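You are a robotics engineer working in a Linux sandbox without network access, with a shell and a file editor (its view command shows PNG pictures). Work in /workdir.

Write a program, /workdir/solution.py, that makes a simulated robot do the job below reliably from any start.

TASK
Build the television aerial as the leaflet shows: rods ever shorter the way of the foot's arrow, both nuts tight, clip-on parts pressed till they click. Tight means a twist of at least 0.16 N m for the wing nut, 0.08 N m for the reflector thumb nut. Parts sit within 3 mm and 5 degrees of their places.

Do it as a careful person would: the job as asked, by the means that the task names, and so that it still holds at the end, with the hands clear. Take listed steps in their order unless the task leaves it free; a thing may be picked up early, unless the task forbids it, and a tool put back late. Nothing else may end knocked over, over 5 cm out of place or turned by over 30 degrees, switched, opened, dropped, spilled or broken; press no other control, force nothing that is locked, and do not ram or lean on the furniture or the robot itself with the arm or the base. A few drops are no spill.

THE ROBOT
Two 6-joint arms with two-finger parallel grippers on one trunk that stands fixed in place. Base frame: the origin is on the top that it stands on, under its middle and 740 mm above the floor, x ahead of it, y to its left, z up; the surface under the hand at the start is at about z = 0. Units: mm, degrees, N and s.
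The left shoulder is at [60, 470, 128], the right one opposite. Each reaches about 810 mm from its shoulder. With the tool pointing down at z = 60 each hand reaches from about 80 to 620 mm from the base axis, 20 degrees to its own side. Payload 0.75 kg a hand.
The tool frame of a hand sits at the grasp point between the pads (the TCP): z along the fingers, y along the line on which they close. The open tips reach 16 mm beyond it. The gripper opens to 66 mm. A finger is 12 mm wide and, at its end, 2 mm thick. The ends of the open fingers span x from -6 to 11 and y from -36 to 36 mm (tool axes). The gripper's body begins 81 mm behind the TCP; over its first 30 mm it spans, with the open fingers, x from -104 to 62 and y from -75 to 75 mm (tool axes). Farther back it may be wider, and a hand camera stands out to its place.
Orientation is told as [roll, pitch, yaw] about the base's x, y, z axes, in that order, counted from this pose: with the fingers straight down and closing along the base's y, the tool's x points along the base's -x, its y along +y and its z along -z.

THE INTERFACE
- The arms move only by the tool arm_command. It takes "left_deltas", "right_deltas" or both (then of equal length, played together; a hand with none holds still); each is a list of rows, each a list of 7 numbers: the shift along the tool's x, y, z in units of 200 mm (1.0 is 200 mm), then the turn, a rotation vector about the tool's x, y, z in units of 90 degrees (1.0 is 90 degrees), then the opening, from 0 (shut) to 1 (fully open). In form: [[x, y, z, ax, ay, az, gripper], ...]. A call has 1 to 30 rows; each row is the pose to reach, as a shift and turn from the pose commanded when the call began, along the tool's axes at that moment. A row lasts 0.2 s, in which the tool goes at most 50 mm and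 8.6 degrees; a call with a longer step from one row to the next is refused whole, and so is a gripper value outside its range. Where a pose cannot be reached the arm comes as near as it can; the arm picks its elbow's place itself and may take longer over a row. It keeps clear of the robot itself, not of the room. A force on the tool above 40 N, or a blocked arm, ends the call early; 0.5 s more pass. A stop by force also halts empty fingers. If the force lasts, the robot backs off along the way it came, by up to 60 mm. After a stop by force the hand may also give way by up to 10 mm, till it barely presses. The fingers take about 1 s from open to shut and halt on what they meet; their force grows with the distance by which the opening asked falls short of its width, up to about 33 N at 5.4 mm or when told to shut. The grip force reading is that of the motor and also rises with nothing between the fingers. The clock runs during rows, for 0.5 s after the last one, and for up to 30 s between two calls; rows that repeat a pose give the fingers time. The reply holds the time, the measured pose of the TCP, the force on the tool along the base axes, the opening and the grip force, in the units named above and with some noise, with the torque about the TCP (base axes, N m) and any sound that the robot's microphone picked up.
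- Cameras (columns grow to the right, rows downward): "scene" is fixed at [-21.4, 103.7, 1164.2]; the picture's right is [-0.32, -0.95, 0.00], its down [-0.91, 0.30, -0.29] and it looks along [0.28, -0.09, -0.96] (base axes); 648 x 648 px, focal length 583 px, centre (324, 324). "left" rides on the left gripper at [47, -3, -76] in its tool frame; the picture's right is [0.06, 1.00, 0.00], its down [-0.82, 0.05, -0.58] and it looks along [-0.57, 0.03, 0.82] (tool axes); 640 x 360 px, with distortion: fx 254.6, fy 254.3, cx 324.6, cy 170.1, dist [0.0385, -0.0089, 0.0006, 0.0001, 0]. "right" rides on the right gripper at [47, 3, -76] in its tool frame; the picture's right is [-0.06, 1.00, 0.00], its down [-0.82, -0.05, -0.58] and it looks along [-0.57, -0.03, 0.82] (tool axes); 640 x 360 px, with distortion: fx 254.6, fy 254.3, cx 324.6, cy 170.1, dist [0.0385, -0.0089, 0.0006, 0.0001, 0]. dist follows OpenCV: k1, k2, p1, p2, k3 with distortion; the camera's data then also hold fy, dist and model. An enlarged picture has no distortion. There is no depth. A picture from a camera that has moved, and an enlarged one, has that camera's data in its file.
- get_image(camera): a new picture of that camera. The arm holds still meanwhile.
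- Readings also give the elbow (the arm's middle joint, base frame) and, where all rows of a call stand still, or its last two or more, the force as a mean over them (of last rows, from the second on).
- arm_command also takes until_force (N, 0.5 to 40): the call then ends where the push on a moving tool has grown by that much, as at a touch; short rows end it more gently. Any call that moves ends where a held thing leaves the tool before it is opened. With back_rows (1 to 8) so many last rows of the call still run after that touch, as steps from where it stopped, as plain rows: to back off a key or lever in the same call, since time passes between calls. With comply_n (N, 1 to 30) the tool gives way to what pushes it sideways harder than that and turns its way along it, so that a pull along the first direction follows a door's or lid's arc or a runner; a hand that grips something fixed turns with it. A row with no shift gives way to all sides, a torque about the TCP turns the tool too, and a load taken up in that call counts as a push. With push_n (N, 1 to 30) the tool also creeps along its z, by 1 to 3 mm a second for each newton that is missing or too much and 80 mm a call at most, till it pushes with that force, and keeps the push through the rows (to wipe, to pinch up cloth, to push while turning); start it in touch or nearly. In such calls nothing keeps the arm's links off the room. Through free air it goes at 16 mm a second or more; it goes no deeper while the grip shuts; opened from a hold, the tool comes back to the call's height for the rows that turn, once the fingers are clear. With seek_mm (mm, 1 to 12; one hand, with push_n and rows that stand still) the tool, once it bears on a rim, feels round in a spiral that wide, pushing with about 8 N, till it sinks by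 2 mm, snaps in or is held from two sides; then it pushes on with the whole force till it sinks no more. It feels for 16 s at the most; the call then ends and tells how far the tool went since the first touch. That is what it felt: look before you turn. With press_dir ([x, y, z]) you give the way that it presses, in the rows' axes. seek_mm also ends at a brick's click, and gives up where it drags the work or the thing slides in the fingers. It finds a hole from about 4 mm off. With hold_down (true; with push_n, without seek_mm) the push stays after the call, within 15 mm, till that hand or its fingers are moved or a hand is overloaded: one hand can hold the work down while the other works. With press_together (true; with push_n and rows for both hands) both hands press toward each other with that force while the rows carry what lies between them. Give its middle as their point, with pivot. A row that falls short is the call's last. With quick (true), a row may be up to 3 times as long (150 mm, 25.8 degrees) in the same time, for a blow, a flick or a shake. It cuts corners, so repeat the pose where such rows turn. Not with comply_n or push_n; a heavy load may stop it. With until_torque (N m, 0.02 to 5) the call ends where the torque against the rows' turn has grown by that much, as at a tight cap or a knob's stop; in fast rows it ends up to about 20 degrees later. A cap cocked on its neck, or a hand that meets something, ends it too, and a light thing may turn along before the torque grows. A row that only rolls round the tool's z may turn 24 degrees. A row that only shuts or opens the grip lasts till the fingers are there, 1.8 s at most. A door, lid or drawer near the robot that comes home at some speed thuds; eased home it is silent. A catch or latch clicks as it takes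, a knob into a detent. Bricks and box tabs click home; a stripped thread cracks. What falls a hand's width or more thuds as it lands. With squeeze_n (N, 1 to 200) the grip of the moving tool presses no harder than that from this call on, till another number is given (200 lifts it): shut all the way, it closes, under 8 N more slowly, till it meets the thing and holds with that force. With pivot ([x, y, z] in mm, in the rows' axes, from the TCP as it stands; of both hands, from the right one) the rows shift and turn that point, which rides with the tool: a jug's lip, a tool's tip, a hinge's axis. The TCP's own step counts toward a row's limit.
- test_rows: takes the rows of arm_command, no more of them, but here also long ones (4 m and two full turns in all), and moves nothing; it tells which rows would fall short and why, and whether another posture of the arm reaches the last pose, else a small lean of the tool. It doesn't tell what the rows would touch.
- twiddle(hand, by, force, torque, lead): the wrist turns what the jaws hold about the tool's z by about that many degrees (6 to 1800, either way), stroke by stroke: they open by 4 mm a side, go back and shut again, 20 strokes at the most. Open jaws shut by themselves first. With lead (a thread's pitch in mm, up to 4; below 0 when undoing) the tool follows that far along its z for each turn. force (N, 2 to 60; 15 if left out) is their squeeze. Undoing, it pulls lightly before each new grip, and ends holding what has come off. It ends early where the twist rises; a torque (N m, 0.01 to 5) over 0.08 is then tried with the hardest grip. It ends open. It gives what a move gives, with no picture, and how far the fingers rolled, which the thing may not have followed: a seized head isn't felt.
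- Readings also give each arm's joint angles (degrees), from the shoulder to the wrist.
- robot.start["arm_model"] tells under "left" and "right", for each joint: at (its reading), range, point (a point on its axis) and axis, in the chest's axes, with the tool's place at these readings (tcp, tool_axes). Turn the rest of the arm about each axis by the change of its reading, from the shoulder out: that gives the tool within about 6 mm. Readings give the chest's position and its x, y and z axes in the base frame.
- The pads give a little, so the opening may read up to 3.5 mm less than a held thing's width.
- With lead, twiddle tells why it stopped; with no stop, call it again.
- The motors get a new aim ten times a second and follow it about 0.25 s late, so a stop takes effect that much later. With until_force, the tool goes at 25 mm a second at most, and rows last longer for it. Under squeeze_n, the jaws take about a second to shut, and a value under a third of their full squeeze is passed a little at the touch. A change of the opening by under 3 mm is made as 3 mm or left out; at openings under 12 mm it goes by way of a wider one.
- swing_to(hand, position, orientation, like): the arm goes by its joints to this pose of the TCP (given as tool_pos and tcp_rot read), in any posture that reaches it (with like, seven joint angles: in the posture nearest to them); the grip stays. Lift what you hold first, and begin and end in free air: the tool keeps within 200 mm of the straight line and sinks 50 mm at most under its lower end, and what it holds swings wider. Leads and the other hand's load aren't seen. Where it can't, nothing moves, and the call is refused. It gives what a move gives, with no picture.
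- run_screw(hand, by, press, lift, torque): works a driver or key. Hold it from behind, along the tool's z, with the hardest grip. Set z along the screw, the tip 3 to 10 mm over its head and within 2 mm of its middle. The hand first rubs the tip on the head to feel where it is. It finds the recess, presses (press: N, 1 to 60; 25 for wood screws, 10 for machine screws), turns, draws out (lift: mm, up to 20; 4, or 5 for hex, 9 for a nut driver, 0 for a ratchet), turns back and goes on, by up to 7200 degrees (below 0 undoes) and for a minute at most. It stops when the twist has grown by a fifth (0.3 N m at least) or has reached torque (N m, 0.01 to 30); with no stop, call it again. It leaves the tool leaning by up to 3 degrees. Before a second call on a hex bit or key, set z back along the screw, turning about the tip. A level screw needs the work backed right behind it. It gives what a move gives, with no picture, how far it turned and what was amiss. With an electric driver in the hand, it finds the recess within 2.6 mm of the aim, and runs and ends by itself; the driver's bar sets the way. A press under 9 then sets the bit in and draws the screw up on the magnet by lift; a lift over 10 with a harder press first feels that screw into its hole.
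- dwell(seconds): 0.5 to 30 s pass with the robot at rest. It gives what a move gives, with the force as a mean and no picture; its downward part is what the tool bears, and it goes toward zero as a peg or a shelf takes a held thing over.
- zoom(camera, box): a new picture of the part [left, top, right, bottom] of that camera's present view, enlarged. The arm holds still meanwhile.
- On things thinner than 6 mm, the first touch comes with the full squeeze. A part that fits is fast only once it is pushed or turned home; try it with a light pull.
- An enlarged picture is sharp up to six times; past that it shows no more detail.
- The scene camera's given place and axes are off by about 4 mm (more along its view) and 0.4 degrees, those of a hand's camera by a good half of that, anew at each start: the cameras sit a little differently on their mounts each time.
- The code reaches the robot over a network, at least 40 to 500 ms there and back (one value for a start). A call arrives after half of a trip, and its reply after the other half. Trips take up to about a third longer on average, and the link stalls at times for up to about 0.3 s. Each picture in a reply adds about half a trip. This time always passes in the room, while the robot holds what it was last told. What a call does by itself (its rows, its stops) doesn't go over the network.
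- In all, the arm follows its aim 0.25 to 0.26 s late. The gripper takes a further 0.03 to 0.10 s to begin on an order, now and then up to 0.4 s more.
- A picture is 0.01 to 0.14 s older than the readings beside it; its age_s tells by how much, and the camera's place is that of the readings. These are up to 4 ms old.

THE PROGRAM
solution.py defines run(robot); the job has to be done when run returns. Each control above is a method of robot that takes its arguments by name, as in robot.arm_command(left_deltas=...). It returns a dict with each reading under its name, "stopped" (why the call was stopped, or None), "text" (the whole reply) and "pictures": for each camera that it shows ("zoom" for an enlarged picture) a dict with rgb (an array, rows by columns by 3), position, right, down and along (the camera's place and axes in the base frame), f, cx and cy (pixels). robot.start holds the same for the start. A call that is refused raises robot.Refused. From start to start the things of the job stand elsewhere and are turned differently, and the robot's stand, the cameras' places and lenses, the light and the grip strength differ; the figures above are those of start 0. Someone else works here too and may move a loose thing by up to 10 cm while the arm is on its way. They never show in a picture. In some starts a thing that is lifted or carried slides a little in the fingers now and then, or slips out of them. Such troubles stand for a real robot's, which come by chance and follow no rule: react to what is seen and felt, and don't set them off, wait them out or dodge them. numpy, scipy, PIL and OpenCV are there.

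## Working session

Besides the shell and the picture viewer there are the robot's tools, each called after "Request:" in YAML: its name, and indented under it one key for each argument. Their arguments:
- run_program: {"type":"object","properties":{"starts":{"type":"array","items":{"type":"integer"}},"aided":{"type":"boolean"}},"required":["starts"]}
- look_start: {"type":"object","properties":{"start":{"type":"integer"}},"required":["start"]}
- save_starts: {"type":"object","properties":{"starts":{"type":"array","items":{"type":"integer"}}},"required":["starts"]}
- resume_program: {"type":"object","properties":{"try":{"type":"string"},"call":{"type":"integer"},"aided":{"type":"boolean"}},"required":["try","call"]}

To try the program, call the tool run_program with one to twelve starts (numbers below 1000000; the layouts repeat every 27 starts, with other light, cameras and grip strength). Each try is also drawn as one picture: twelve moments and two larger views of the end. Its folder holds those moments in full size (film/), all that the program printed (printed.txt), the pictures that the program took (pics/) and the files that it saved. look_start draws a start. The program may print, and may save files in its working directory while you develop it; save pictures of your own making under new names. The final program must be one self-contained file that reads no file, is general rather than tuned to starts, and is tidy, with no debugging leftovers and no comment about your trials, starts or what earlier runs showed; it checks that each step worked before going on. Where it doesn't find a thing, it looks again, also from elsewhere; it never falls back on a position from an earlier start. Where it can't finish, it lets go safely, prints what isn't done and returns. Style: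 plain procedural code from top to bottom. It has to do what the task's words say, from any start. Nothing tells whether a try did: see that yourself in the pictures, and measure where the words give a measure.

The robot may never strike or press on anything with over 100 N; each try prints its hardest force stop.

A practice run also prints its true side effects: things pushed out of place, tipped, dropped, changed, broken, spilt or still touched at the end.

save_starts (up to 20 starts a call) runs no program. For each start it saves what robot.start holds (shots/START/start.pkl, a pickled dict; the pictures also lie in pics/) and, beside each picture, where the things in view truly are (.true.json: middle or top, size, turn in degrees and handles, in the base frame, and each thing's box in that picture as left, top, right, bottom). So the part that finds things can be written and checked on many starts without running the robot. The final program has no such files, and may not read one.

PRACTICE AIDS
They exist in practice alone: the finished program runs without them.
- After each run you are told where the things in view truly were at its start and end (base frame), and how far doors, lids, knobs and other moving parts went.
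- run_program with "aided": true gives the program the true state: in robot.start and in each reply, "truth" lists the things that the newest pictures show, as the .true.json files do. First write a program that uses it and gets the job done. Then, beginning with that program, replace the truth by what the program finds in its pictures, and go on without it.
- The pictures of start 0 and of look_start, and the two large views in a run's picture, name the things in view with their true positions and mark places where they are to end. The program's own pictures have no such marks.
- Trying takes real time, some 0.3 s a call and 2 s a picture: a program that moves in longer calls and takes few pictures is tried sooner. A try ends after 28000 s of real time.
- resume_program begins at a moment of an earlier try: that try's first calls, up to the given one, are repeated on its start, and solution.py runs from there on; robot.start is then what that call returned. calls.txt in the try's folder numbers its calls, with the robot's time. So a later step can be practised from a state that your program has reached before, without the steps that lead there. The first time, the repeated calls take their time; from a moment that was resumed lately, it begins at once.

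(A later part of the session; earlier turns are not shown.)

```bash
cd /workdir && cat src/85_measure.py src/60_look.py
```

```text
# ---------------------------------------------------------------- measuring from close by

def shows(view, body):
    local = apply(inv(view["camera"]["T"]), middle(body))
    off = np.abs(project(view, local) - view["size"] / 2) - view["size"] / 2
    return local[2] < body["shape"]["radius"] or off.max() * local[2] < 1.3 * body["shape"]["radius"] * view["f"]


def unknowns(cameras, bodies, loose):
    """The poses that a fit to these cameras' views may change, and what is known of them beforehand."""
    held, nodes, ties = [arm["held"] for arm in ARM.values()], [], []
    for hand, camera in cameras.items():
        arm = ARM[hand]
        nodes.append(camera)
        ties.append(tie(None, camera, 1.5, 0.4, expected(camera)))
        if arm["held"]:
            pads = {"T": camera["T"] @ inv(arm["mount"]) @ pose(PAD)}
            nodes += [pads, WORLD[arm["held"]]]
            ties += [tie(camera, pads, (2, 0.5, 2), (2, 6, 2)), tie(pads, nodes[-1], 0.01, 0.01)]
    for name, body in WORLD.items():
        if name == loose:
            ties.append(tie(WORLD[STEPS[name][0]], body, 3, (4, 4, 15), body["seat"]) if name in FITTED else resting_tie(name))
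        elif name == "foot":
            ties.append(tie(None, body, (1.0, 1.0, 0.02), (0.02, 0.02, 0.5)))
        elif name in FITTED:
            ties.append(tie(WORLD[STEPS[name][0]], body, 0.3, 1.0 if name == "mast" else 0.6, body["seat"]))
        elif name not in held and any(body is b for b in bodies):
            ties.append(tie(None, body, 0.8, min(2, 50 / body["shape"]["radius"])))
        else:
            continue
        nodes.append(body)
    return nodes, ties


def supports(matches, cameras, subjects):
    """How well each camera's views bear out each list of bodies that they show."""
    groups = [[m for m in matches if m["view"]["camera"] is camera and any(m["body"] is body for body in bodies)]
              for camera in cameras for bodies in subjects]
    return [support(group) for group in groups if sum(len(m["weight"]) for m in group) > 50] or [0.0]


def observe(views, loose=None, search=0.0):
    """Corrects the hands' poses and grips by the views, and the pose of one loose part; with both hands' views, the aerial's too.

    The last view of each hand is a wide one. Gives the weakest support of these things."""
    cameras = {view["camera"]["hand"]: view["camera"] for view in views}
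    wide = list({view["camera"]["hand"]: view for view in views}.values())
    bodies = [body for body in WORLD.values() if any(shows(view, body) for view in views)]
    subjects = [[WORLD[name]] for name in (loose, *(ARM[hand]["held"] for hand in cameras)) if name]
    subjects += [[WORLD[name] for name in FITTED if name != loose]] * (len(cameras) == 2)
    nodes, ties = unknowns(cameras, bodies, loose)
    starts, results = [dict(node) for node in nodes], []
    for stages in ([(views, search)], [(wide, 4), (views, 1.5)], [(views, 0 if search else 3)], [(wide, 12), (views, 3)]):
        for node, start in zip(nodes, starts):
            node["T"] = start["T"]
        for some, reach in stages:
            _, matches = fit(some, bodies, nodes, ties, WORLD.values(), reach, rounds=(12, 7, 4, 3), most=500)
        shares = supports(matches, cameras.values(), subjects)
        results.append((np.mean(shares) + 0.5 * support(matches), min(shares), [dict(node) for node in nodes]))
        if min(shares) > 0.7:
            break
    _, weakest, ends = max(results, key=lambda result: result[0])
    for node, start, end in zip(nodes, starts, ends):
        node.update(end)
        if "shape" in node and not any(node is body for group in subjects for body in group):
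            node["T"] = start["T"]
    if loose and len(cameras) == 1:
        body = WORLD[loose]
        body["T"] = max(body["T"], laid_down(body["T"], body["shape"], views[0]["camera"]["T"][:3, 3], 25), key=lambda T: T[2, 3])
    for hand, camera in cameras.items():
        arm = ARM[hand]
        tool = camera["T"] @ inv(arm["mount"])
        arm["trim"] = tool @ inv(modelled_pose(hand, arm["q"], arm["model"]))
        if arm["held"]:
            arm["grip"] = inv(tool) @ WORLD[arm["held"]]["T"]
        update_pose(hand)
        if weakest < 0.5 and not arm["held"]:
            POOR_EYES.append(camera["T"][:3, 3])
    return weakest


def resting_tie(name):
    """A part that lies nearly flat on one level lies quite flat there."""
    body = WORLD[name]
    T, upward = body["T"], np.argmax(np.abs(body["T"][2, :3]))
    axis, points = T[:3, upward] * np.sign(T[2, upward]), apply(T, body["shape"]["probes"])
    ground = support_height(points[points[:, 2] < points[:, 2].min() + 9])
    if name == "mast" or axis[2] < np.cos(np.radians(8 if body["shape"]["radius"] < 60 else 2)) or np.ptp(ground) > 1:
        return rest_tie(body)
    flat = pose(middle(body), rot(np.cross(axis, EZ), np.degrees(np.arccos(min(axis[2], 1))))) @ pose(-middle(body)) @ T
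    rise = ground[0] - lowest(body_at(flat, body["shape"]))
    if abs(rise) >= 3:
        return rest_tie(body)
    up = np.arange(3) == upward
    return tie(None, body, np.where(up, 0.4, 6), np.where(up, 10, 0.5), shifted(flat, rise * EZ))


def part_views(camera, body):
    """Enlarged views that cover the part, and last a wide one."""
    shape = body["shape"]
    length = shape["high"] - shape["low"]
    count = int(length.max() / 110) + 1
    steps = (np.arange(count) - (count - 1) / 2)[:, None] * np.eye(3)[np.argmax(length)] * length.max() / count
    size = np.linalg.norm(length) + 25 if count == 1 else 130
    aims = [aim for aim in apply(body["T"], shape["centre"] + steps) if unit(apply(inv(camera["T"]), aim))[2] > 0.62]
    return [hand_view(camera, aim, size) for aim in aims] + [hand_view(camera, middle(body), max(260, 2.3 * shape["radius"]))]


def like_before(name, T, before):
    """Of the poses in which the part looks as at T, the nearest to the one before; a round one has its x axis level."""
    turn = 180 if name == "wing nut" else STEPS[name][2] if name in STEPS else 360
    if name in ROUND:
        x = np.cross(T[:3, 2], EZ) if abs(T[2, 2]) < 0.9 else before[:3, 0]
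        T = frame(T[:3, 3], np.cross(T[:3, 2], x), T[:3, 2])
    return min((T @ pose(R=rot(EZ, angle)) for angle in range(0, 360, max(turn, 180))), key=lambda twin: gap(twin, before)[1])


def face(name):
    """Brings a free hand's camera to where it sees a loose part well. Gives that hand, or None."""
    body = WORLD[name]
    aim, far = middle(body), 170 + 0.45 * body["shape"]["radius"]
    points = apply(body["T"], body["shape"]["probes"][::1 + len(body["shape"]["probes"]) // 50])
    for distances, elevations, margin in (((far, far + 50), (65, 50), 30),
                                          ((far - 35, far + 20, far + 110), (85, 68, 50, 35), 14)):
        for hand in sorted(HANDS, key=lambda hand: np.linalg.norm(aim - SHOULDER[hand])):
            if go_and_look(hand, aim, distances, elevations, points, margin):
                return hand
    return None


def inspect(name):
    """Looks from close by at where a loose part is thought to lie. Tells whether it may be there."""
    body, known, hand = WORLD[name], standing(name), face(name)
    if hand is None:
        return True
    aim, before, views = middle(body), body["T"], part_views(hand_camera(hand), body)
    whole, small = views[0] if len(views) == 2 else views[-1], body["shape"]["radius"] < 50
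    observe(views, name, search=4)
    if name == "boom":
        body["T"] = best_twin(views[:-1], body, known)
        observe(views, name)
    if name != "boom" or body["support"] < 0.6:
        first, look = dict(body), look_of(name, before)
        found = recognise([whole], name, look, [(whole, apply(before, look[1]))], known, also=[before, body["T"]])
        body["T"] = found["T"]
        observe(views, name)
        if first["support"] > body["support"] + (0.12 if small else -0.03):
            body.update(first)
        enough = 0.75 if name == "clamp" else 0.64 if small else 0.5
        if body["support"] < (0.8 if found["colour"] < 0.25 < found["shown"] else enough):
            del WORLD[name]
            look_for([dict(views[-1], area=(aim - 170, aim + 170))], [name])
            return False
    body["T"] = like_before(name, body["T"], before)
    body.pop("score", None)
    return True


def in_doubt(names):
    """Those of the parts that have not been found, or only so faintly that they may be some other small shiny thing."""
    return [name for name in names if name not in WORLD or name in ("clamp", "wing nut") and WORLD[name].get("score", 2) < 1.03]


def search(names):
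    """Looks all over the bench for those of the parts that are in doubt: with the fixed camera, and then with the hands'."""
    if in_doubt(names):
        for hand in HANDS:
            rest(hand)
        look_for([scene_view()], in_doubt(names))
    for x, y in itertools.product((60, 230, 400), range(-680, 600, 170)):
        hand, aim = "left" if y > 0 else "right", np.array([x, y, 10.0])
        if in_doubt(names) and go_and_look(hand, aim, (250, 320), (75, 55)):
            look_for([dict(hand_view(hand_camera(hand), aim, 260), area=(aim - 200, aim + 200))], in_doubt(names))


def follow_aerial(view):
    """Finds what has been built again, as one rigid thing that may have been pushed along the bench."""
    parts, foot, results = [WORLD[name] for name in FITTED], WORLD["foot"], []
    before = foot["T"]
    for yaw, search in ((0, 0), (0, 30), (-5, 30), (5, 30), (-10, 30), (10, 30)):
        foot["T"] = before @ pose(R=rot(EZ, yaw))
        for name in FITTED[1:]:
            WORLD[name]["T"] = WORLD[STEPS[name][0]]["T"] @ WORLD[name]["seat"]
        ties = [tie(None, foot, (30, 30, 0.02), (0.02, 0.02, 8))] + [tie(foot, part, 0.05, 0.05) for part in parts[1:]]
        fit([view], parts, parts if search else [], ties, WORLD.values(), search, rounds=(9, 6, 3) if search else (3,))
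        share = sum(part["matched"] * part["seen"] for part in parts) / (1 + sum(part["seen"] for part in parts))
        results.append((share - 0.1 * bool(search), [part["T"] for part in parts]))
    for part, T in zip(parts, max(results, key=lambda result: result[0])[1]):
        part["T"] = T


def take_stock():
    """Checks with the fixed camera that all things lie as they are thought to, and looks for those that do not."""
    for hand in HANDS:
        rest(hand)
    view, unlike = scene_view(), {}
    follow_aerial(view)
    for name in [name for name in STEPS if name in WORLD and "seat" not in WORLD[name]]:
        body = judge([view], name, WORLD[name]["T"], standing(name))
        if body["shown"] > 0.6 and body["edges"] + 0.5 * body["colour"] < 0.75:
            unlike[name] = WORLD.pop(name)
    look_for([view], missing())
    WORLD.update({**unlike, **WORLD})


def locate(name):
    """Makes sure of how a loose part lies now, unless it has just been measured on the aerial."""
    if "seat" in WORLD.get(name, ()):
        return
    for _ in range(8):
        search([name])
        if name not in WORLD:
            break
        place = middle(WORLD[name])
        if inspect(name):
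            return
        REJECTED.append((name, place))
    REJECTED.clear()
    if not found_on_aerial(name):
        raise Trouble(f"the {name} is not to be found")


def station(hand, aim, subjects, coming=()):
    """Takes the free hand to where its camera sees the subjects round the aim well, and from aside of the other one."""
    obstacles = [*WORLD.values(), *fixtures(), *arm_bodies(OTHER[hand]), *coming]
    screens = [*WORLD.values(), *arm_bodies(OTHER[hand])]
    other = unit((ARM[OTHER[hand]]["T"] @ ARM[OTHER[hand]]["mount"])[:3, 3] * [1, 1, 0] - aim * [1, 1, 0])
    groups = [apply(body["T"], body["shape"]["probes"]) for body in subjects]
    groups = [points[np.argsort(np.linalg.norm(points - aim, axis=1))[:90:2]] for points in groups]
    worth, ranked = {}, []
    for order, T in enumerate(viewpoints(hand, aim, (180, 230, 290), (15, 28, 42))):
        eye = (T @ ARM[hand]["mount"])[:3, 3]
        key = tuple(np.round(eye))
        if key not in worth:
            seen = min(in_sight(eye, points, screens).mean() for points in groups)
            aside = 1 - (unit((eye - aim) * [1, 1, 0]) @ other) ** 2
            busy = hidden(np.array([aim + 3 * (aim - eye)]), aim, WORLD["leaflet"], 0)[0]
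            worth[key] = ((0.05 + seen) * (0.4 + aside) * (1.4 - unit(eye - aim)[2]) / (100 + np.linalg.norm(eye - aim))
                          * 0.6 ** busy * 0.4 ** letdowns(eye))
        ranked.append((worth[key] / (1 + order / 1000), T))
    ranked.sort(key=lambda entry: -entry[0])
    travel_to_any(hand, (T for _, T in ranked if hand_fits(hand, T, FULL_WIDTH, obstacles, 25, 25)))


def close_views(aim):
    return [hand_view(camera, aim, size) for camera in map(hand_camera, HANDS) for size in (60, 210)]


# ---------------------------------------------------------------- taking pictures

SCENE = {}   # the fixed camera
POOR_EYES = []   # places from which a hand's camera has not made things out
BENCH = np.array([(x, y, z) for x in (10, 620) for y in (-700, 600) for z in (0, 60)], float)


def zoom(camera, box):
    return RIG["robot"].zoom(camera=camera, box=[round(float(edge), 1) for edge in box])["pictures"]["zoom"]


def scene_view():
    """The fixed camera's view of the bench, pieced together from enlarged pictures."""
    whole, scale, side = SCENE["picture"], 3, 216
    centre = np.array([whole["cx"], whole["cy"]])
    pixels = project({"f": whole["f"], "centre": centre}, apply(inv(SCENE["T"]), BENCH))
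    low, high = np.clip(pixels.min(0), 0, 640).astype(int), np.clip(pixels.max(0) + 1, 8, 648).astype(int)
    hull, size = cv2.convexHull(pixels.astype(np.float32)), np.maximum(high - low, 8) * scale
    image = np.zeros((size[1], size[0], 3), np.uint8)
    for corner in itertools.product(*(np.minimum(range(a, max(b, a + 1), side), 648 - side) for a, b in zip(low, high))):
        square = np.float32(corner + side * np.array([(0, 0), (1, 0), (1, 1), (0, 1)]))
        if cv2.intersectConvexConvex(hull, square)[0] > 0:
            tile = zoom("scene", [*corner, *square[2]])
            gain = whole["f"] * scale / tile["f"]
            shift = (centre - low) * scale - 0.5 - gain * (np.array([tile["cx"], tile["cy"]]) - 0.5)
            cv2.warpAffine(tile["rgb"], np.c_[gain * np.eye(2), np.round(shift, 2)], tuple(size.tolist()), image,
                           cv2.INTER_NEAREST, cv2.BORDER_TRANSPARENT)
    cx, cy = (centre - low) * scale
    view = make_view({"rgb": image, "f": whole["f"] * scale, "cx": cx, "cy": cy}, SCENE)
    return dict(view, area=(BENCH.min(0), BENCH.max(0)), blind=arm_bodies("left") + arm_bodies("right") + robot_stands())


def hand_camera(hand):
    arm = ARM[hand]
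    return {"T": arm["T"] @ arm["mount"], "hand": hand, "q": arm["q"]}


def hand_view(camera, aim=None, size=None):
    """A hand camera's view of so many mm round the aim, or all that it sees."""
    box = [0, 0, 640, 360]
    if aim is not None:
        local = apply(inv(camera["T"]), aim)
        flat = local[:2] / max(local[2], 1)
        pixel = np.array([324.6, 170.1]) + 254.5 * flat * (1 + 0.035 * min(flat @ flat, 2))
        half = np.clip(0.5 * size * 254.5 / max(local[2], 1), 30, 180) * np.array([16 / 9, 1])
        pixel = np.clip(pixel, half, np.array([640, 360]) - half)
        box = [*(pixel - half), *(pixel + half)]
    return dict(make_view(zoom(camera["hand"], box), camera), blind=blind_spots(camera))


def blind_spots(camera):
    """What of the robot may hide things from a hand's camera; its own fingers go with the camera."""
    arm = ARM[camera["hand"]]
    fingers = finger_bodies(inv(arm["mount"]), arm["width"], FINGERS_SEEN)
    other = arm_bodies(OTHER[camera["hand"]])
    return ([dict(body, rides=True, halo=1.0) for body in fingers]
            + [dict(body, halo=2.0) for body in other] + robot_stands())


def letdowns(eyes):
    """How often the view from about each of these places has been of no use."""
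    return sum((np.linalg.norm(eyes - eye, axis=-1) < 55 for eye in POOR_EYES), np.zeros(eyes.shape[:-1]))


def viewpoints(hand, aim, distances, elevations, points=()):
    """The reachable tool poses from which the hand's camera sees the aim, and as many of the points as can be."""
    arm, poses = ARM[hand], []
    rays = [inv(arm["mount"] @ pose(R=rot(EX, pitch))) for pitch in ((8, 21) if len(points) else (8,))]
    for distance, elevation, azimuth, ray in itertools.product(distances, elevations, range(0, 360, 20), rays):
        back = rot(EZ, azimuth) @ rot(EY, -elevation) @ EX
        T = frame(aim + distance * back, rot(EZ, azimuth) @ EY, -back)
        poses.append(T @ joint_turn(2, np.arange(0, 360, 30)) @ ray)
    poses = np.concatenate(poses)
    qs = joints_for(hand, poses)
    poses, qs = poses[joint_room(qs) > 3], qs[joint_room(qs) > 3]
    cost = np.abs(qs - arm["q"]) @ [1, 1, 1, 0.5, 0.5, 0.2] + 8 * np.maximum(15 - joint_room(qs), 0) + 1.5 * np.abs(qs[:, 3])
    cost += 250 * letdowns((poses @ arm["mount"])[:, :3, 3])
    if len(points):
        screens = [body for body in standing() + fixtures() if np.linalg.norm(middle(body) - aim) < 120 + body["shape"]["radius"]]
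        shares = np.array([seen_share(hand, T, FULL_WIDTH, points, screens) for T in poses])
        good = shares > 0.55 * shares.max(initial=0)
        poses, cost = poses[good], (cost - 700 * shares)[good]
    return poses[np.argsort(cost)]


def seen_share(hand, T, width, points, screens):
    """Which share of the points the hand's camera would see with the tool at T."""
    camera = T @ ARM[hand]["mount"]
    local = apply(inv(camera), points)
    inside = np.all(np.abs(local[:, :2]) < local[:, 2:] * [1.05, 0.6], 1)
    return np.mean(inside & in_sight(camera[:3, 3], points, finger_bodies(T, width - 3, FINGERS_SEEN) + screens))


def in_sight(eye, points, bodies):
    free = np.ones(len(points), bool)
    for body in bodies:
        free &= ~hidden(points, eye, body, -0.3)
    return free


def go_and_look(hand, aim, distances=(270,), elevations=(70, 55), points=(), margin=30):
    """Takes the hand to where its camera sees the aim from above. Tells whether there is such a place."""
    obstacles, mount = standing() + fixtures(), ARM[hand]["mount"]
    return travel_to_any(hand, (T for T in viewpoints(hand, aim, distances, elevations, points)
                                if T[2, 3] > 15 + 4 * margin and hand_fits(hand, T, FULL_WIDTH, obstacles, margin)
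                                and in_sight((T @ mount)[:3, 3], np.array([aim + 30 * EZ]), fixtures()).all()))
```

```bash
cd /workdir && cat src/75_survey.py; cat tools/mk.sh; cat tools/mock.py; cat exp/harness.py exp/x1.py
```

```text
# ---------------------------------------------------------------- the survey: what lies where, and how the arms truly stand

REJECTED = []   # (name, place) of what looked like a part from afar, but was none


def likely_spots(levels, name, colour, known):
    """The spots where the part may be, the likeliest first, each with the view that shows it."""
    spots, chosen = [], []
    for view, level in levels:
        spots += [(*seed, view) for seed in seeds(dict(level, free=free_pixels(level, known)), name, colour, 4)]
    for _, spot, view in sorted(spots, key=lambda s: -s[0]):
        if (sum(np.linalg.norm(spot - other) < 20 for _, other in chosen) < 2
                and not any(name == other and np.linalg.norm((spot - place)[:2]) < 25 for other, place in REJECTED)):
            chosen.append((view, spot))
    return chosen


def look_for(views, names):
    """Searches the views for the parts; those found go into the world. A view tells the "area" that it shows."""
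    levels = [(view, level_view(view, *view["area"], 1.0 if view["camera"] is SCENE else 0.7))
              for view in views if "area" in view]
    for name in names:
        known, looks = [body for other, body in WORLD.items() if other != name], [LOOKS[name]] + [STANDING_MAST] * (name == "mast")
        spots = [likely_spots(levels, name, look[0], known) for look in looks]
        for (first, last), (look, chosen) in itertools.product(((0, 2), (2, 4), (4, 8)), zip(looks, spots)):
            body = recognise(views, name, look, chosen[first:last], known)
            if (body and body["shown"] > 0.45 and body["score"] > max(0.86, WORLD.get(name, {}).get("score", 0))
                    and middle(body)[0] > BENCH[0, 0] - 60):
                WORLD[name] = body
                if body["score"] > 1.05:
                    break
    if "foot" in names and "foot" in WORLD:
        T = WORLD["foot"]["T"]
        WORLD["foot"]["T"] = pose([*T[:2, 3], 8], frame(T[:3, 3], T[:3, 1], EZ)[:3, :3])


def missing():
    return [name for name in LOOKS if name not in WORLD]


def register(view, degrees):
    """Finds the pose of a hand's camera, which may be off by so many degrees, from the known things."""
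    camera, bodies, results = view["camera"], standing(), []
    start = camera["T"]
    for roll in range(-degrees, degrees + 1, 2):
        camera["T"] = start @ pose(R=rot(EZ, roll))
        outlines = [outline(view, body, bodies, 60) for body in bodies]
        pixels, normals = (np.vstack([o[k] for o in outlines]) for k in (1, 2))
        if len(pixels) < 30:
            continue
        right, down = np.degrees(best_shift(view, pixels, normals, (0.03 + 0.024 * degrees) * view["f"]) / (1.15 * view["f"]))
        camera["T"] = camera["T"] @ pose(R=rot(EY, -right) @ rot(EX, down))
        ties = [tie(None, camera, 1.5 * degrees, degrees / 2, start)]
        information, _ = fit([view], bodies, [camera], ties, rounds=(14, 10, 6, 3), most=80)
        share = sum(b["matched"] * b["seen"] for b in bodies) / (30 + sum(b["seen"] for b in bodies))
        results.append((share, camera["T"], np.linalg.inv(information) + np.diag([1.5] * 3 + [np.radians(0.3)] * 3) ** 2))
    share, camera["T"], camera["doubt"] = max(results, key=lambda result: result[0], default=(0, start, None))
    return share > 0.45


def expected(camera):
    """Where a hand's camera stands, going by the arm's joints."""
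    arm = ARM[camera["hand"]]
    return modelled_pose(camera["hand"], camera["q"], arm["model"]) @ arm["mount"]


def mount_from(view):
    """Where the camera sits on its hand, going by the fingertips in its view."""
    arm, camera = ARM[view["camera"]["hand"]], view["camera"]
    tool = {"T": camera["T"] @ inv(arm["mount"])}
    tips = finger_bodies(tool["T"], arm["width"], FINGERTIPS)
    ties = [tie(None, tool, 3, 0.3)] + [tie(tool, tip, (0.01, 0.05, 0.01), 0.01) for tip in tips]
    fit([dict(view, blind=())], tips, [tool] + tips, ties, rounds=(22, 12, 6, 3))
    return inv(tool["T"]) @ camera["T"]


def fit_model(hand):
    """Fits the arm's errors to the camera poses that have been measured."""
    arm = ARM[hand]
    qs = np.array([camera["q"] for camera in arm["samples"]])
    seen = np.array([inv(camera["T"]) for camera in arm["samples"]])
    slack = np.diag([0.7] * 3 + [np.radians(0.12)] * 3) ** 2
    weights = np.array([np.linalg.inv(np.linalg.cholesky(camera["doubt"] + slack)) for camera in arm["samples"]])

    def misfit(scaled):
        errors = seen @ modelled_pose(hand, qs, scaled * MODEL_SPREAD) @ arm["mount"]
        errors = np.hstack([errors[:, :3, 3], Rotation.from_matrix(errors[:, :3, :3]).as_rotvec()])
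        return np.r_[np.einsum("nij,nj->ni", weights, errors).ravel(), scaled]

    arm["model"] = least_squares(misfit, arm["model"] / MODEL_SPREAD, loss="soft_l1", f_scale=2.0).x * MODEL_SPREAD
    update_pose(hand)


def adjust_all(views):
    """Fits all cameras and all things to all the views at once, and the arms to the cameras."""
    cameras = list({id(view["camera"]): view["camera"] for view in views if view["camera"] is not SCENE}.values())
    bodies = standing()
    for camera in cameras:
        if gap(camera["T"], expected(camera))[0] > 4:
            camera["T"] = expected(camera)
    ties = [tie(None, camera, 2, 0.5, expected(camera)) for camera in cameras] + [tie(None, SCENE, 5, 0.5)]
    for name, body in WORLD.items():
        flat = {"board": (0.01, 0.01), "tray": (3, 1), "leaflet": (5, 1), "foot": (3, 1)}.get(name)
        ties.append(tie(None, body, (flat[0], flat[0], 0.02), (0.02, 0.02, flat[1])) if flat else rest_tie(body))
    information, _ = fit(views, bodies, cameras + [SCENE] + bodies, ties, rounds=(7, 3), most=150)
    doubts = np.linalg.inv(information)
    for i, camera in enumerate(cameras):
        camera["doubt"] = doubts[6 * i:6 * i + 6, 6 * i:6 * i + 6]
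    for hand in {camera["hand"] for camera in cameras}:
        fit_model(hand)


def complete(views):
    """Brings all views into agreement, drops what they do not bear out and looks for what is missing."""
    for _ in range(2):
        adjust_all(views)
        for name in LOOKS:
            if name in WORLD and WORLD[name]["matched"] < 0.62:
                del WORLD[name]
        if missing():
            look_for(views, missing())
    adjust_all(views)


def arrow_shows(views, T):
    """How much brighter than its plate the foot is where it has its arrow, if it lies at T."""
    points, ratios = apply(T, np.array([(x, y, 13.0) for y in (0, 18) for x in (56, 65, 74, 83, 89)])), []
    for view in views:
        local = apply(inv(view["camera"]["T"]), points)
        pixels = np.int32(project(view, local))
        seen = np.all((pixels > 0) & (pixels < view["size"]), 1)
        seen &= in_sight(view["camera"]["T"][:3, 3], points, standing() + blind(view))
        bright = np.zeros(len(points))
        bright[seen] = view["image"][pixels[seen, 1], pixels[seen, 0]].mean(1) + 12
        ratios += [on / beside for on, beside in bright.reshape(2, -1).T if on and beside]
    return np.median(ratios or [1])


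def heed_arrow(views):
    """Makes sure which way round the foot lies."""
    foot = WORLD["foot"]
    foot["T"] = max(foot["T"], foot["T"] @ pose(R=rot(EZ, 180)), key=lambda T: arrow_shows(views, T))
    if arrow_shows(views, foot["T"]) < 1.25:
        raise Trouble("the foot's arrow is not to be seen")


def learn_from(view):
    """Uses a hand's wide view to know the arm better. Tells whether it was of use."""
    camera = view["camera"]
    arm = ARM[camera["hand"]]
    if not (len(arm["samples"]) > 1 and register(view, 2) or register(view, 4 if len(arm["samples"]) > 2 else 8)):
        return False
    arm["samples"].append(camera)
    fit_model(camera["hand"])
    return True


def scan_aims(hand):
    """Spots spread over the hand's half of the bench, first those with most known things round them."""
    board, s = WORLD["board"]["T"][:3, 3], -SIDE[hand]
    aims = [np.array([x, y, 10.0]) for x, y in ((board[0] + 25, board[1] + 70 * s), (board[0] + 50, board[1] + 300 * s),
                                                (board[0] + 40, board[1] + 430 * s), (190, 300 * s), (200, 60 * s))]
    return sorted(aims, key=lambda aim: -min(3, sum(np.linalg.norm(middle(b) - aim) < 170 for b in standing("board"))))


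def survey():
    """Finds the things on the bench and calibrates both arms."""
    picture = RIG["robot"].start["pictures"]["scene"]
    SCENE.update(picture=picture, T=camera_pose(picture))
    for hand in HANDS:
        rest(hand)
    views = [scene_view()]
    find_fixtures(views[0])
    look_for(views, missing())
    for hand in HANDS:
        mounts = []
        for aim in scan_aims(hand):
            if go_and_look(hand, aim):
                camera = hand_camera(hand)
                wide, close = hand_view(camera), dict(hand_view(camera, aim, 260), area=(aim - 230, aim + 230))
                mounts.append(mount_from(close))
                ARM[hand]["mount"] = mounts[np.argmin([sum(gap(a, b)[0] for b in mounts) for a in mounts])]
                wide["blind"] = close["blind"] = blind_spots(camera)
                if learn_from(wide):
                    views += [wide, close]
        rest(hand)
        if len(ARM[hand]["samples"]) < 3:
            raise Trouble(f"the {hand} camera does not see enough of the bench")
    complete(views)
    if "foot" not in WORLD:
        raise Trouble("the foot is not to be found")
    heed_arrow(views)
    WORLD["foot"]["group"] = "aerial"
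#!/bin/bash
# mk.sh args...: mock runs on two cores
cd /workdir; rm -f /tmp/mock/out_*; printf '%s\n' "$@" | xargs -P 2 -I{} sh -c 'python tools/mock.py {} > /tmp/mock/out_{} 2>&1'; for a in "$@"; do cut -c1-330 /tmp/mock/out_$a; done
"""mock.py N[:seed] ...: kinematic run of the whole job on a surveyed world (seed: scatter some parts)"""
import sys, os, glob, json, pickle, time
os.environ["OMP_NUM_THREADS"]="1"
DIMS=json.load(open('/workdir/dims.json'))
def P(n,v): return DIMS.get(n,v)
os.makedirs('/tmp/mock',exist_ok=True); os.chdir('/tmp/mock')
for f in sorted(glob.glob('/workdir/src/*.py')): exec(compile(open(f).read(),f,'exec'))
class Fake:
    Refused=KeyError
    def __init__(s): s.start=pickle.load(open('/workdir/shots/1/start.pkl','rb'))
HITS={}
def play(hand, commands, **o):
    a=ARM[hand]; who=sys._getframe(2).f_code.co_name; DEV['n']+=1+len(commands)//30
    if who in('follow','swivel'):
        qs=sys._getframe(2).f_locals['postures']; path=[a['q']]
        for q in qs: path+=list(joint_line(hand,path[-1],q,12))
        top=[f.name for f in __import__('traceback').extract_stack()]
        for q in path[1::1 if who=='follow' else 3]:
            mine=arm_at(hand,q); things={n:b for n,b in WORLD.items() if n!=a['held']}
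            things.update({f'fix{i}':b for i,b in enumerate(fixtures()) if b['shape'] is not ARM_BASE}); things.update({f'other{i}':b for i,b in enumerate(others_arm(hand))})
            close=a['among'] and ('turn_nut' in top or 'lower_into_place' in top or 'put_down' in top or 'pick_up' in top or 'press_home' in top)
            if clearance(mine[:5] if close else mine,list(things.values()),0)<-1.5:
                for n,b in things.items():
                    c=clearance(mine[:5] if close else mine,[b],0)
                    if c<-1.7 and not('turn_nut' in top and 'nut' in n) and not('press_home' in top and n==FITTED[-1]):
                        k=(hand,a['held'],n,[t for t in top if t in('pick_up','put_down','let_go','station','face','turn_nut','lower_into_place','watch','rest','press_home')][-1:][0]); HITS[k]=min(HITS.get(k,0),round(float(c),1))
        a['q']=a['goal']
    a['sent']=commands[-1]
    a['width']=a['opening'] or (14 if 'turn_nut' in [f.name for f in __import__('traceback').extract_stack()] else a['hold']['width']-1.5)
    update_pose(hand)
    if who=='press' and 'snap' not in RIG['heard']: RIG['heard']+='snap'
    if who=='swivel': a['torque']=-a['T'][:3,2]*(0.5 if seat_height(FITTED[-1])<0.01 and a['opening']==0 else 0)
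def observe(views,loose=None,search=0):
    for b in WORLD.values(): b.update(matched=1,seen=0,support=1)
    return 1
def hand_view(camera,aim=None,size=None): DEV['n']+=1; return dict(camera=camera)
def recognise(views,name,look,spots,known,also=()): return dict(score=1,T=also[0],colour=1,shown=1,support=1)
def best_twin(views,body,known): return body['T']
def guard_allows(hand,T,back):
    m=finger_bodies(T,30)+[body_at(T,PALM)]; s=robot_stands(); return clearance(m,s[:1],15)>=15 and clearance(m,s[1:],29)>=29
def regain_command(hand): ARM[hand]['known']=True
def take_stock():
    for h in HANDS: rest(h)
def best_start(name,views,starts,mm,degrees): WORLD[name]['T']=WORLD[STEPS[name][0]]['T']@WORLD[name]['seat']
def survey():
    for h in HANDS: ARM[h].update(q=REST.copy(),goal=REST.copy(),sent=command_for(h,REST)); update_pose(h)
_o,_r=observe,recognise
exec(compile(open('/workdir/exp/harness.py').read(),'harness','exec'))
observe,recognise=_o,_r
def checkpoint(l): pass
def keep(x): pass
SCENE["T"]=np.eye(4)
def offset(name,turn): return _offset(name,turn)
settle=_settle
def scatter(seed):
    dice=np.random.default_rng(seed); by=WORLD['board']['T'][1,3]
    for name in dice.choice(list(STEPS),4,replace=False):
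        rests=[r for r,_ in LOOKS[name][2]]; 
        for _ in range(300):
            R=rot(EZ,dice.uniform(0,360))@(rests[0] if dice.random()<.6 or name=='reflector' else rests[dice.integers(len(rests))])
            at=np.array([dice.uniform(130,490),dice.uniform(-480,480)+by-30,0]) if dice.random()<.5 else middle(WORLD[name])+dice.uniform(-100,100,3)*[1,1,0]
            T=pose(at-R@SHAPES[name]['centre'],R); T[2,3]+=support_height(at[None])[0]-lowest(body_at(T,SHAPES[name]))
            if clearance([body_at(shifted(T,.8*EZ),SHAPES[name])],standing(name)+fixtures(),1)>0 and clearance([body_at(T,SHAPES[name])],standing(name,'board','tray')+fixtures(),3)>2.9 and at[0]<505:
                WORLD[name]['T']=T; log('scattered',name,middle(WORLD[name]),R[2]); break
def load_world(n):
    WORLD.clear(); FITTED[:]=['foot']; HITS.clear(); connect(Fake())
    for v in SHUNNED.values(): v.clear()
    cks=sorted(f for f in glob.glob('/workdir/runs/0*/ck_survey.pkl') if int(f.split('start')[1].split('/')[0])%27==n and int(f.split('/')[-2][:3])>=22)
    if cks:
        d=pickle.load(open(cks[-1],'rb')); W={k:v['T'] for k,v in d['world'].items()}; A={h:{k:d['arm'][h][k] for k in('model','mount')} for h in HANDS}
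    else: W,A,_,_=pickle.load(open(f'/workdir/worlds/world{n}.pkl','rb'))
    for k,T in W.items(): WORLD[k]=body_at(T,SHAPES[k])
    for h in HANDS: ARM[h].update(A[h])
    for k in STEPS:
        if k in WORLD and k in ('cap','thumb nut','wing nut','clamp','lid','balun'): WORLD[k]['T']=laid_down(WORLD[k]['T'],SHAPES[k],middle(WORLD[k])+EZ)
if __name__=='__main__':
  for arg in sys.argv[1:]:
    n,*seed=map(int,arg.split(':')); LOG=open(f'log{arg}.txt','w',buffering=1); DEV.clear(); DEV.update(n=0,most=3); t=time.time()
    print('---',arg,flush=True); load_world(n)
    if seed and seed[0]: scatter(seed[0])
    elif seed: WORLD['boom']['T']=WORLD['boom']['T']@pose(-7.5*EZ,rot(EX,180))@pose(7.5*EZ)
    try:
        survey(); WORLD['foot']['group']='aerial'; build()
        for h in HANDS: rest(h)
    except KeyboardInterrupt: print('given up after',FITTED[-1])
    text=open(f'log{arg}.txt').read()
    print(f"calls {DEV['n']} cpu {time.time()-t:.0f} picks {text.count('> pick_up')} aside {[l.split()[3] for l in text.splitlines() if '> put_aside' in l]} nowhere {[l.split()[2] for l in text.splitlines() if 'NOWHERE' in l]} explored {text.count('< explored_route [')} hits {HITS}",flush=True)


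# ================= development harness (not part of the final program)
import pickle, time, traceback, os, json, sys, functools
np.set_printoptions(precision=2, suppress=True, linewidth=200)
DEV = {"n": 0, "pic": 0}
LOG = open("log.txt", "w", buffering=1)
def log(*a): print(f"[{DEV['n']}]", *a, file=LOG)
TAPE = open("tape.pkl", "wb")
def keep(x): pickle.dump(x, TAPE); TAPE.flush()
def state():
    return dict(n=DEV["n"], world={k: {a: b for a, b in v.items() if a != "shape"} for k, v in WORLD.items()}, arm=ARM, scene={"T": SCENE["T"]},
                light=LIGHT, rejected=REJECTED, fitted=FITTED, heard=RIG['heard'], poor=POOR_EYES, shunned=SHUNNED)
_zoom, _make_view = zoom, make_view
def zoom(camera, box): r = _zoom(camera, box); r["call"] = DEV["n"]; return r
def make_view(picture, camera): return dict(_make_view(picture, camera), call=picture.get("call"))
class Proxy:
    def __init__(s, robot): s.r = robot; s.start = robot.start; s.Refused = robot.Refused
    def __getattr__(s, name):
        def call(**k):
            DEV["n"] += 1
            try: r = getattr(s.r, name)(**k)
            except s.Refused as x: keep(("reply", DEV["n"], name, None)); log("   ! refused", name, str(x)[:150]); raise
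            keep(("reply", DEV["n"], name, {a: b for a, b in r.items() if a not in ("pictures", "text")}))
            if name not in ("zoom", "get_image"):
                extra = {a: b for a, b in r.items() if not a.startswith(("left_", "right_", "chest", "left joints", "right joints", "every")) and a not in ("text", "pictures", "clock", "truth") and b}
                if extra: log("   !", name, str(extra)[:90 if name == "test_rows" else 600])
                DEV["text"] = r["text"]
            return r
        return call
def checkpoint(label):
    pickle.dump(dict(state(), scene=SCENE), open(f"ck_{label}.pkl".replace(" ", "_"), "wb"))
    log("checkpoint", label)
def restore(path, robot):
    d = pickle.load(open(path, "rb")); RIG["robot"] = robot
    WORLD.clear(); WORLD.update({k: dict(v, shape=SHAPES[k]) for k, v in d["world"].items()})
    for h in HANDS: ARM[h].clear(); ARM[h].update({"among": None, "hold": None, **d["arm"][h]})
    SCENE.update(d["scene"]); LIGHT.update(d["light"]); REJECTED[:] = d["rejected"]; FITTED[:] = d["fitted"]; DEV["n"] = d["n"]; RIG["heard"] = d.get("heard", ""); POOR_EYES[:] = d.get("poor", [])
def drawn(view, bodies):
    im = (255 * (np.clip(view["image"][..., ::-1], 0, 255) / 255.) ** 0.7).astype(np.uint8).copy()
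    for b in bodies:
        if shows(view, b):
            for u, v in np.round(outline(view, b, list(WORLD.values()), 1200)[1]).astype(int): im[v, u] = (255, 0, 255)
    return im
def brief(v):
    if isinstance(v, np.ndarray) and v.shape == (4, 4): return f"T{v[:3,3].round(1)}"
    if isinstance(v, dict) and "last" in v: return f"leg({brief(v['from'])} -> {brief(v['to'])} last {v['last']})"
    if isinstance(v, dict) and "opening" in v:
        T = v["T"] @ v["hold"]["T"]
        return f"{v['hold']['hand']} w{v['hold']['width']}/{v['opening']:.0f} at {v['T'][:3,3].round()} lean {np.degrees(np.arccos(-T[2,2])):.0f} up {v['T'][2,2]:.1f} out {v['out'][2]:.0f} q{joint_room(joints_for(v['hold']['hand'], T)):.0f}"
    if isinstance(v, dict): return "{..}"
    if isinstance(v, (list, tuple)) and len(v) and isinstance(v[0], (dict, np.ndarray)): return f"[{len(v)}]"
    return str(np.round(v, 2) if isinstance(v, (float, np.ndarray)) else v)
def traced(name):
    f = globals()[name]
    def g(*a, **k):
        if name == "search" and not in_doubt(a[0]): return
        if name in ("inspect", "search", "plan", "take_stock", "reach_part", "do_step"): keep(("enter", DEV["n"], name, a, state()))
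        log(">", name, *map(brief, [in_doubt(a[0])] if name == "search" else a), *(f"{x}={brief(y)}" for x, y in k.items()))
        try: r = f(*a, **k)
        except Trouble as e: log("<", name, "TROUBLE", e); raise
        if r is not None: log("<", name, brief(r))
        return r
    globals()[name] = g
_observe = observe
def observe(views, loose=None, search=0.0):
    for b in WORLD.values(): b["seen"] = 0
    old = {k: b["T"] for k, b in WORLD.items()}; tools = {h: ARM[h]["T"] for h in HANDS}; grips = {h: ARM[h].get("grip") for h in HANDS}
    keep(("observe", DEV["n"], [(v.get("call"), {a: v["camera"][a] for a in ("T", "hand", "q")}) for v in views], loose, search, state()))
    DEV["tried"] = []; weakest = _observe(views, loose, search)
    hands = sorted({v["camera"]["hand"] for v in views})
    log("  observe", f"Q{weakest:.2f}", "/".join(DEV["tried"]) if len(DEV["tried"]) > 1 else "", " ".join(f"{h} d{ARM[h]['T'][:3,3]-tools[h][:3,3]}/{gap(tools[h],ARM[h]['T'])[1]:.1f}" for h in hands),
        " ".join(f"{k}:{b['support']:.2f}x{b['seen']}" for k, b in WORLD.items() if b["seen"] and (k == loose or k in FITTED and len(hands) == 2 or any(k == ARM[h]["held"] for h in hands))),
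        f"moved {middle(WORLD[loose])-apply(old[loose],SHAPES[loose]['centre'])}/{gap(old[loose],WORLD[loose]['T'])[1]:.1f}" if loose else "")
    for h in hands:
        if ARM[h]["held"]:
            n = ARM[h]["held"]; e = ARM[h]["grip"] @ ARM[h]["hold"]["T"]
            log("     grip", apply(e, PAD) - PAD, np.degrees(rotvec(e)), "width", ARM[h]["width"])
    ims = [cv2.resize(drawn(v, WORLD.values()), (640, 358)) for v in views][:4]
    ims += [ims[0] * 0] * (len(ims) % 2)
    cv2.imwrite(f"o{DEV['n']:04d}.jpg", np.vstack([np.hstack(ims[i:i + 2]) for i in range(0, len(ims), 2)]))
    return weakest
_supports = supports
def supports(*a): r = _supports(*a); DEV["tried"].append(f"{100 * min(r):.0f}"); return r
_settle = settle
def settle(hand, T, within, free=True):
    n = DEV["n"]; r = _settle(hand, T, within, free)
    if DEV["n"] > n: log("  settle", DEV["n"] - n, "calls, miss", r, f"{gap(T, ARM[hand]['T'])[1]:.1f} bias", ARM[hand]["bias"], "F", ARM[hand]["force"])
    return r
_recognise = recognise
def recognise(views, name, *a, **k):
    r = _recognise(views, name, *a, **k)
    if r and k.get("also"): log("  recognise", name, {x: round(float(r[x]), 2) for x in ("score", "support", "colour", "shown")}, "off", np.round(gap(r["T"], k["also"][0]), 1))
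    return r
_offset = offset
def offset(name, turn):
    r = _offset(name, turn); log("  offset", name, r[:3, 3], np.degrees(rotvec(r))); return r
def finish():
    checkpoint("end")
    log("cpu", round(time.process_time())); print("calls", DEV["n"], "cpu", round(time.process_time()))
for _n in "inspect search plan pick_up put_down put_aside take_stock let_go lower_into_place press turn_nut reach_part do_step explored_route found_on_aerial".split(): traced(_n)
_travel_to_any = travel_to_any
def travel_to_any(hand, poses):
    r = _travel_to_any(hand, poses)
    if not r: log("  NOWHERE", sys._getframe(1).f_code.co_name, hand)
    return r
_measure_seat = measure_seat
def measure_seat(name, astray):
    r = _measure_seat(name, astray); log("  SEAT", name, astray, r[:3, 3], np.degrees(rotvec(r)), f"{WORLD[name]['support']:.2f}"); return r
_follow_aerial = follow_aerial
def follow_aerial(view):
    T = WORLD["foot"]["T"]; _follow_aerial(view); log("  AERIAL moved", np.round(gap(T, WORLD["foot"]["T"]), 1), f"{WORLD['foot']['matched']:.2f}")
_play = play
def play(hand, commands, **options):
    _play(hand, commands, **options)
    who = sys._getframe(1).f_code.co_name; a = ARM[hand]
    if who == "press": log("    press F", a["force"], "z", pad_point(hand).round(1), "w", a["width"])
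    if who == "swivel" and a["opening"] == 0: DEV.setdefault("tw", []).append(f"{-a['torque'] @ a['T'][:3, 2]:.2f}"); DEV["w"] = a["width"]
    if who == "swivel" and a["opening"] > 0 and len(DEV.get("tw", [])) > 17: log("    twist", *DEV.pop("tw"), "pad", pad_point(hand).round(1), DEV["w"])
_let_go = let_go
def let_go(hand, opening):
    if DEV.get("tw"): log("    twist", *DEV.pop("tw"), "pad", pad_point(hand).round(1))
    _let_go(hand, opening)
def attempt(what, step, *arguments):
    try:
        step(*arguments)
    except Exception as trouble:
        log("FAILED", what, trouble); print(f"[{DEV['n']}] {what}: {trouble}")
        if not isinstance(trouble, Trouble): traceback.print_exc(limit=-2); traceback.print_exc(file=LOG)
        DEV["fails"] = DEV.get("fails", 0) + 1; checkpoint(f"fail{DEV['fails']}")
        if DEV["fails"] > DEV.get("most", 9): raise KeyboardInterrupt
        return False
    if step in (do_step, prepare) and not (what == 'survey' and len(FITTED) > 1): checkpoint(what); DEV.setdefault("done", []).append(what)
    if what == DEV.get("last"): raise KeyboardInterrupt
    return True
_run = run
def run(robot):
    global connect, prepare, do_step
    if os.path.exists("/workdir/resume.txt"):
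        connect = lambda robot: restore(open("/workdir/resume.txt").read().strip(), robot)
        prepare = lambda: empty_hands()
        step = do_step
        do_step = lambda name, tries: None if name in FITTED and not (name in NUTS and name == FITTED[-1] and (tries or DEV.get("retighten"))) else step(name, tries)
    try: _run(Proxy(robot))
    except KeyboardInterrupt: print("given up after", FITTED[-1])
    finish()
DEV["most"] = 2
```

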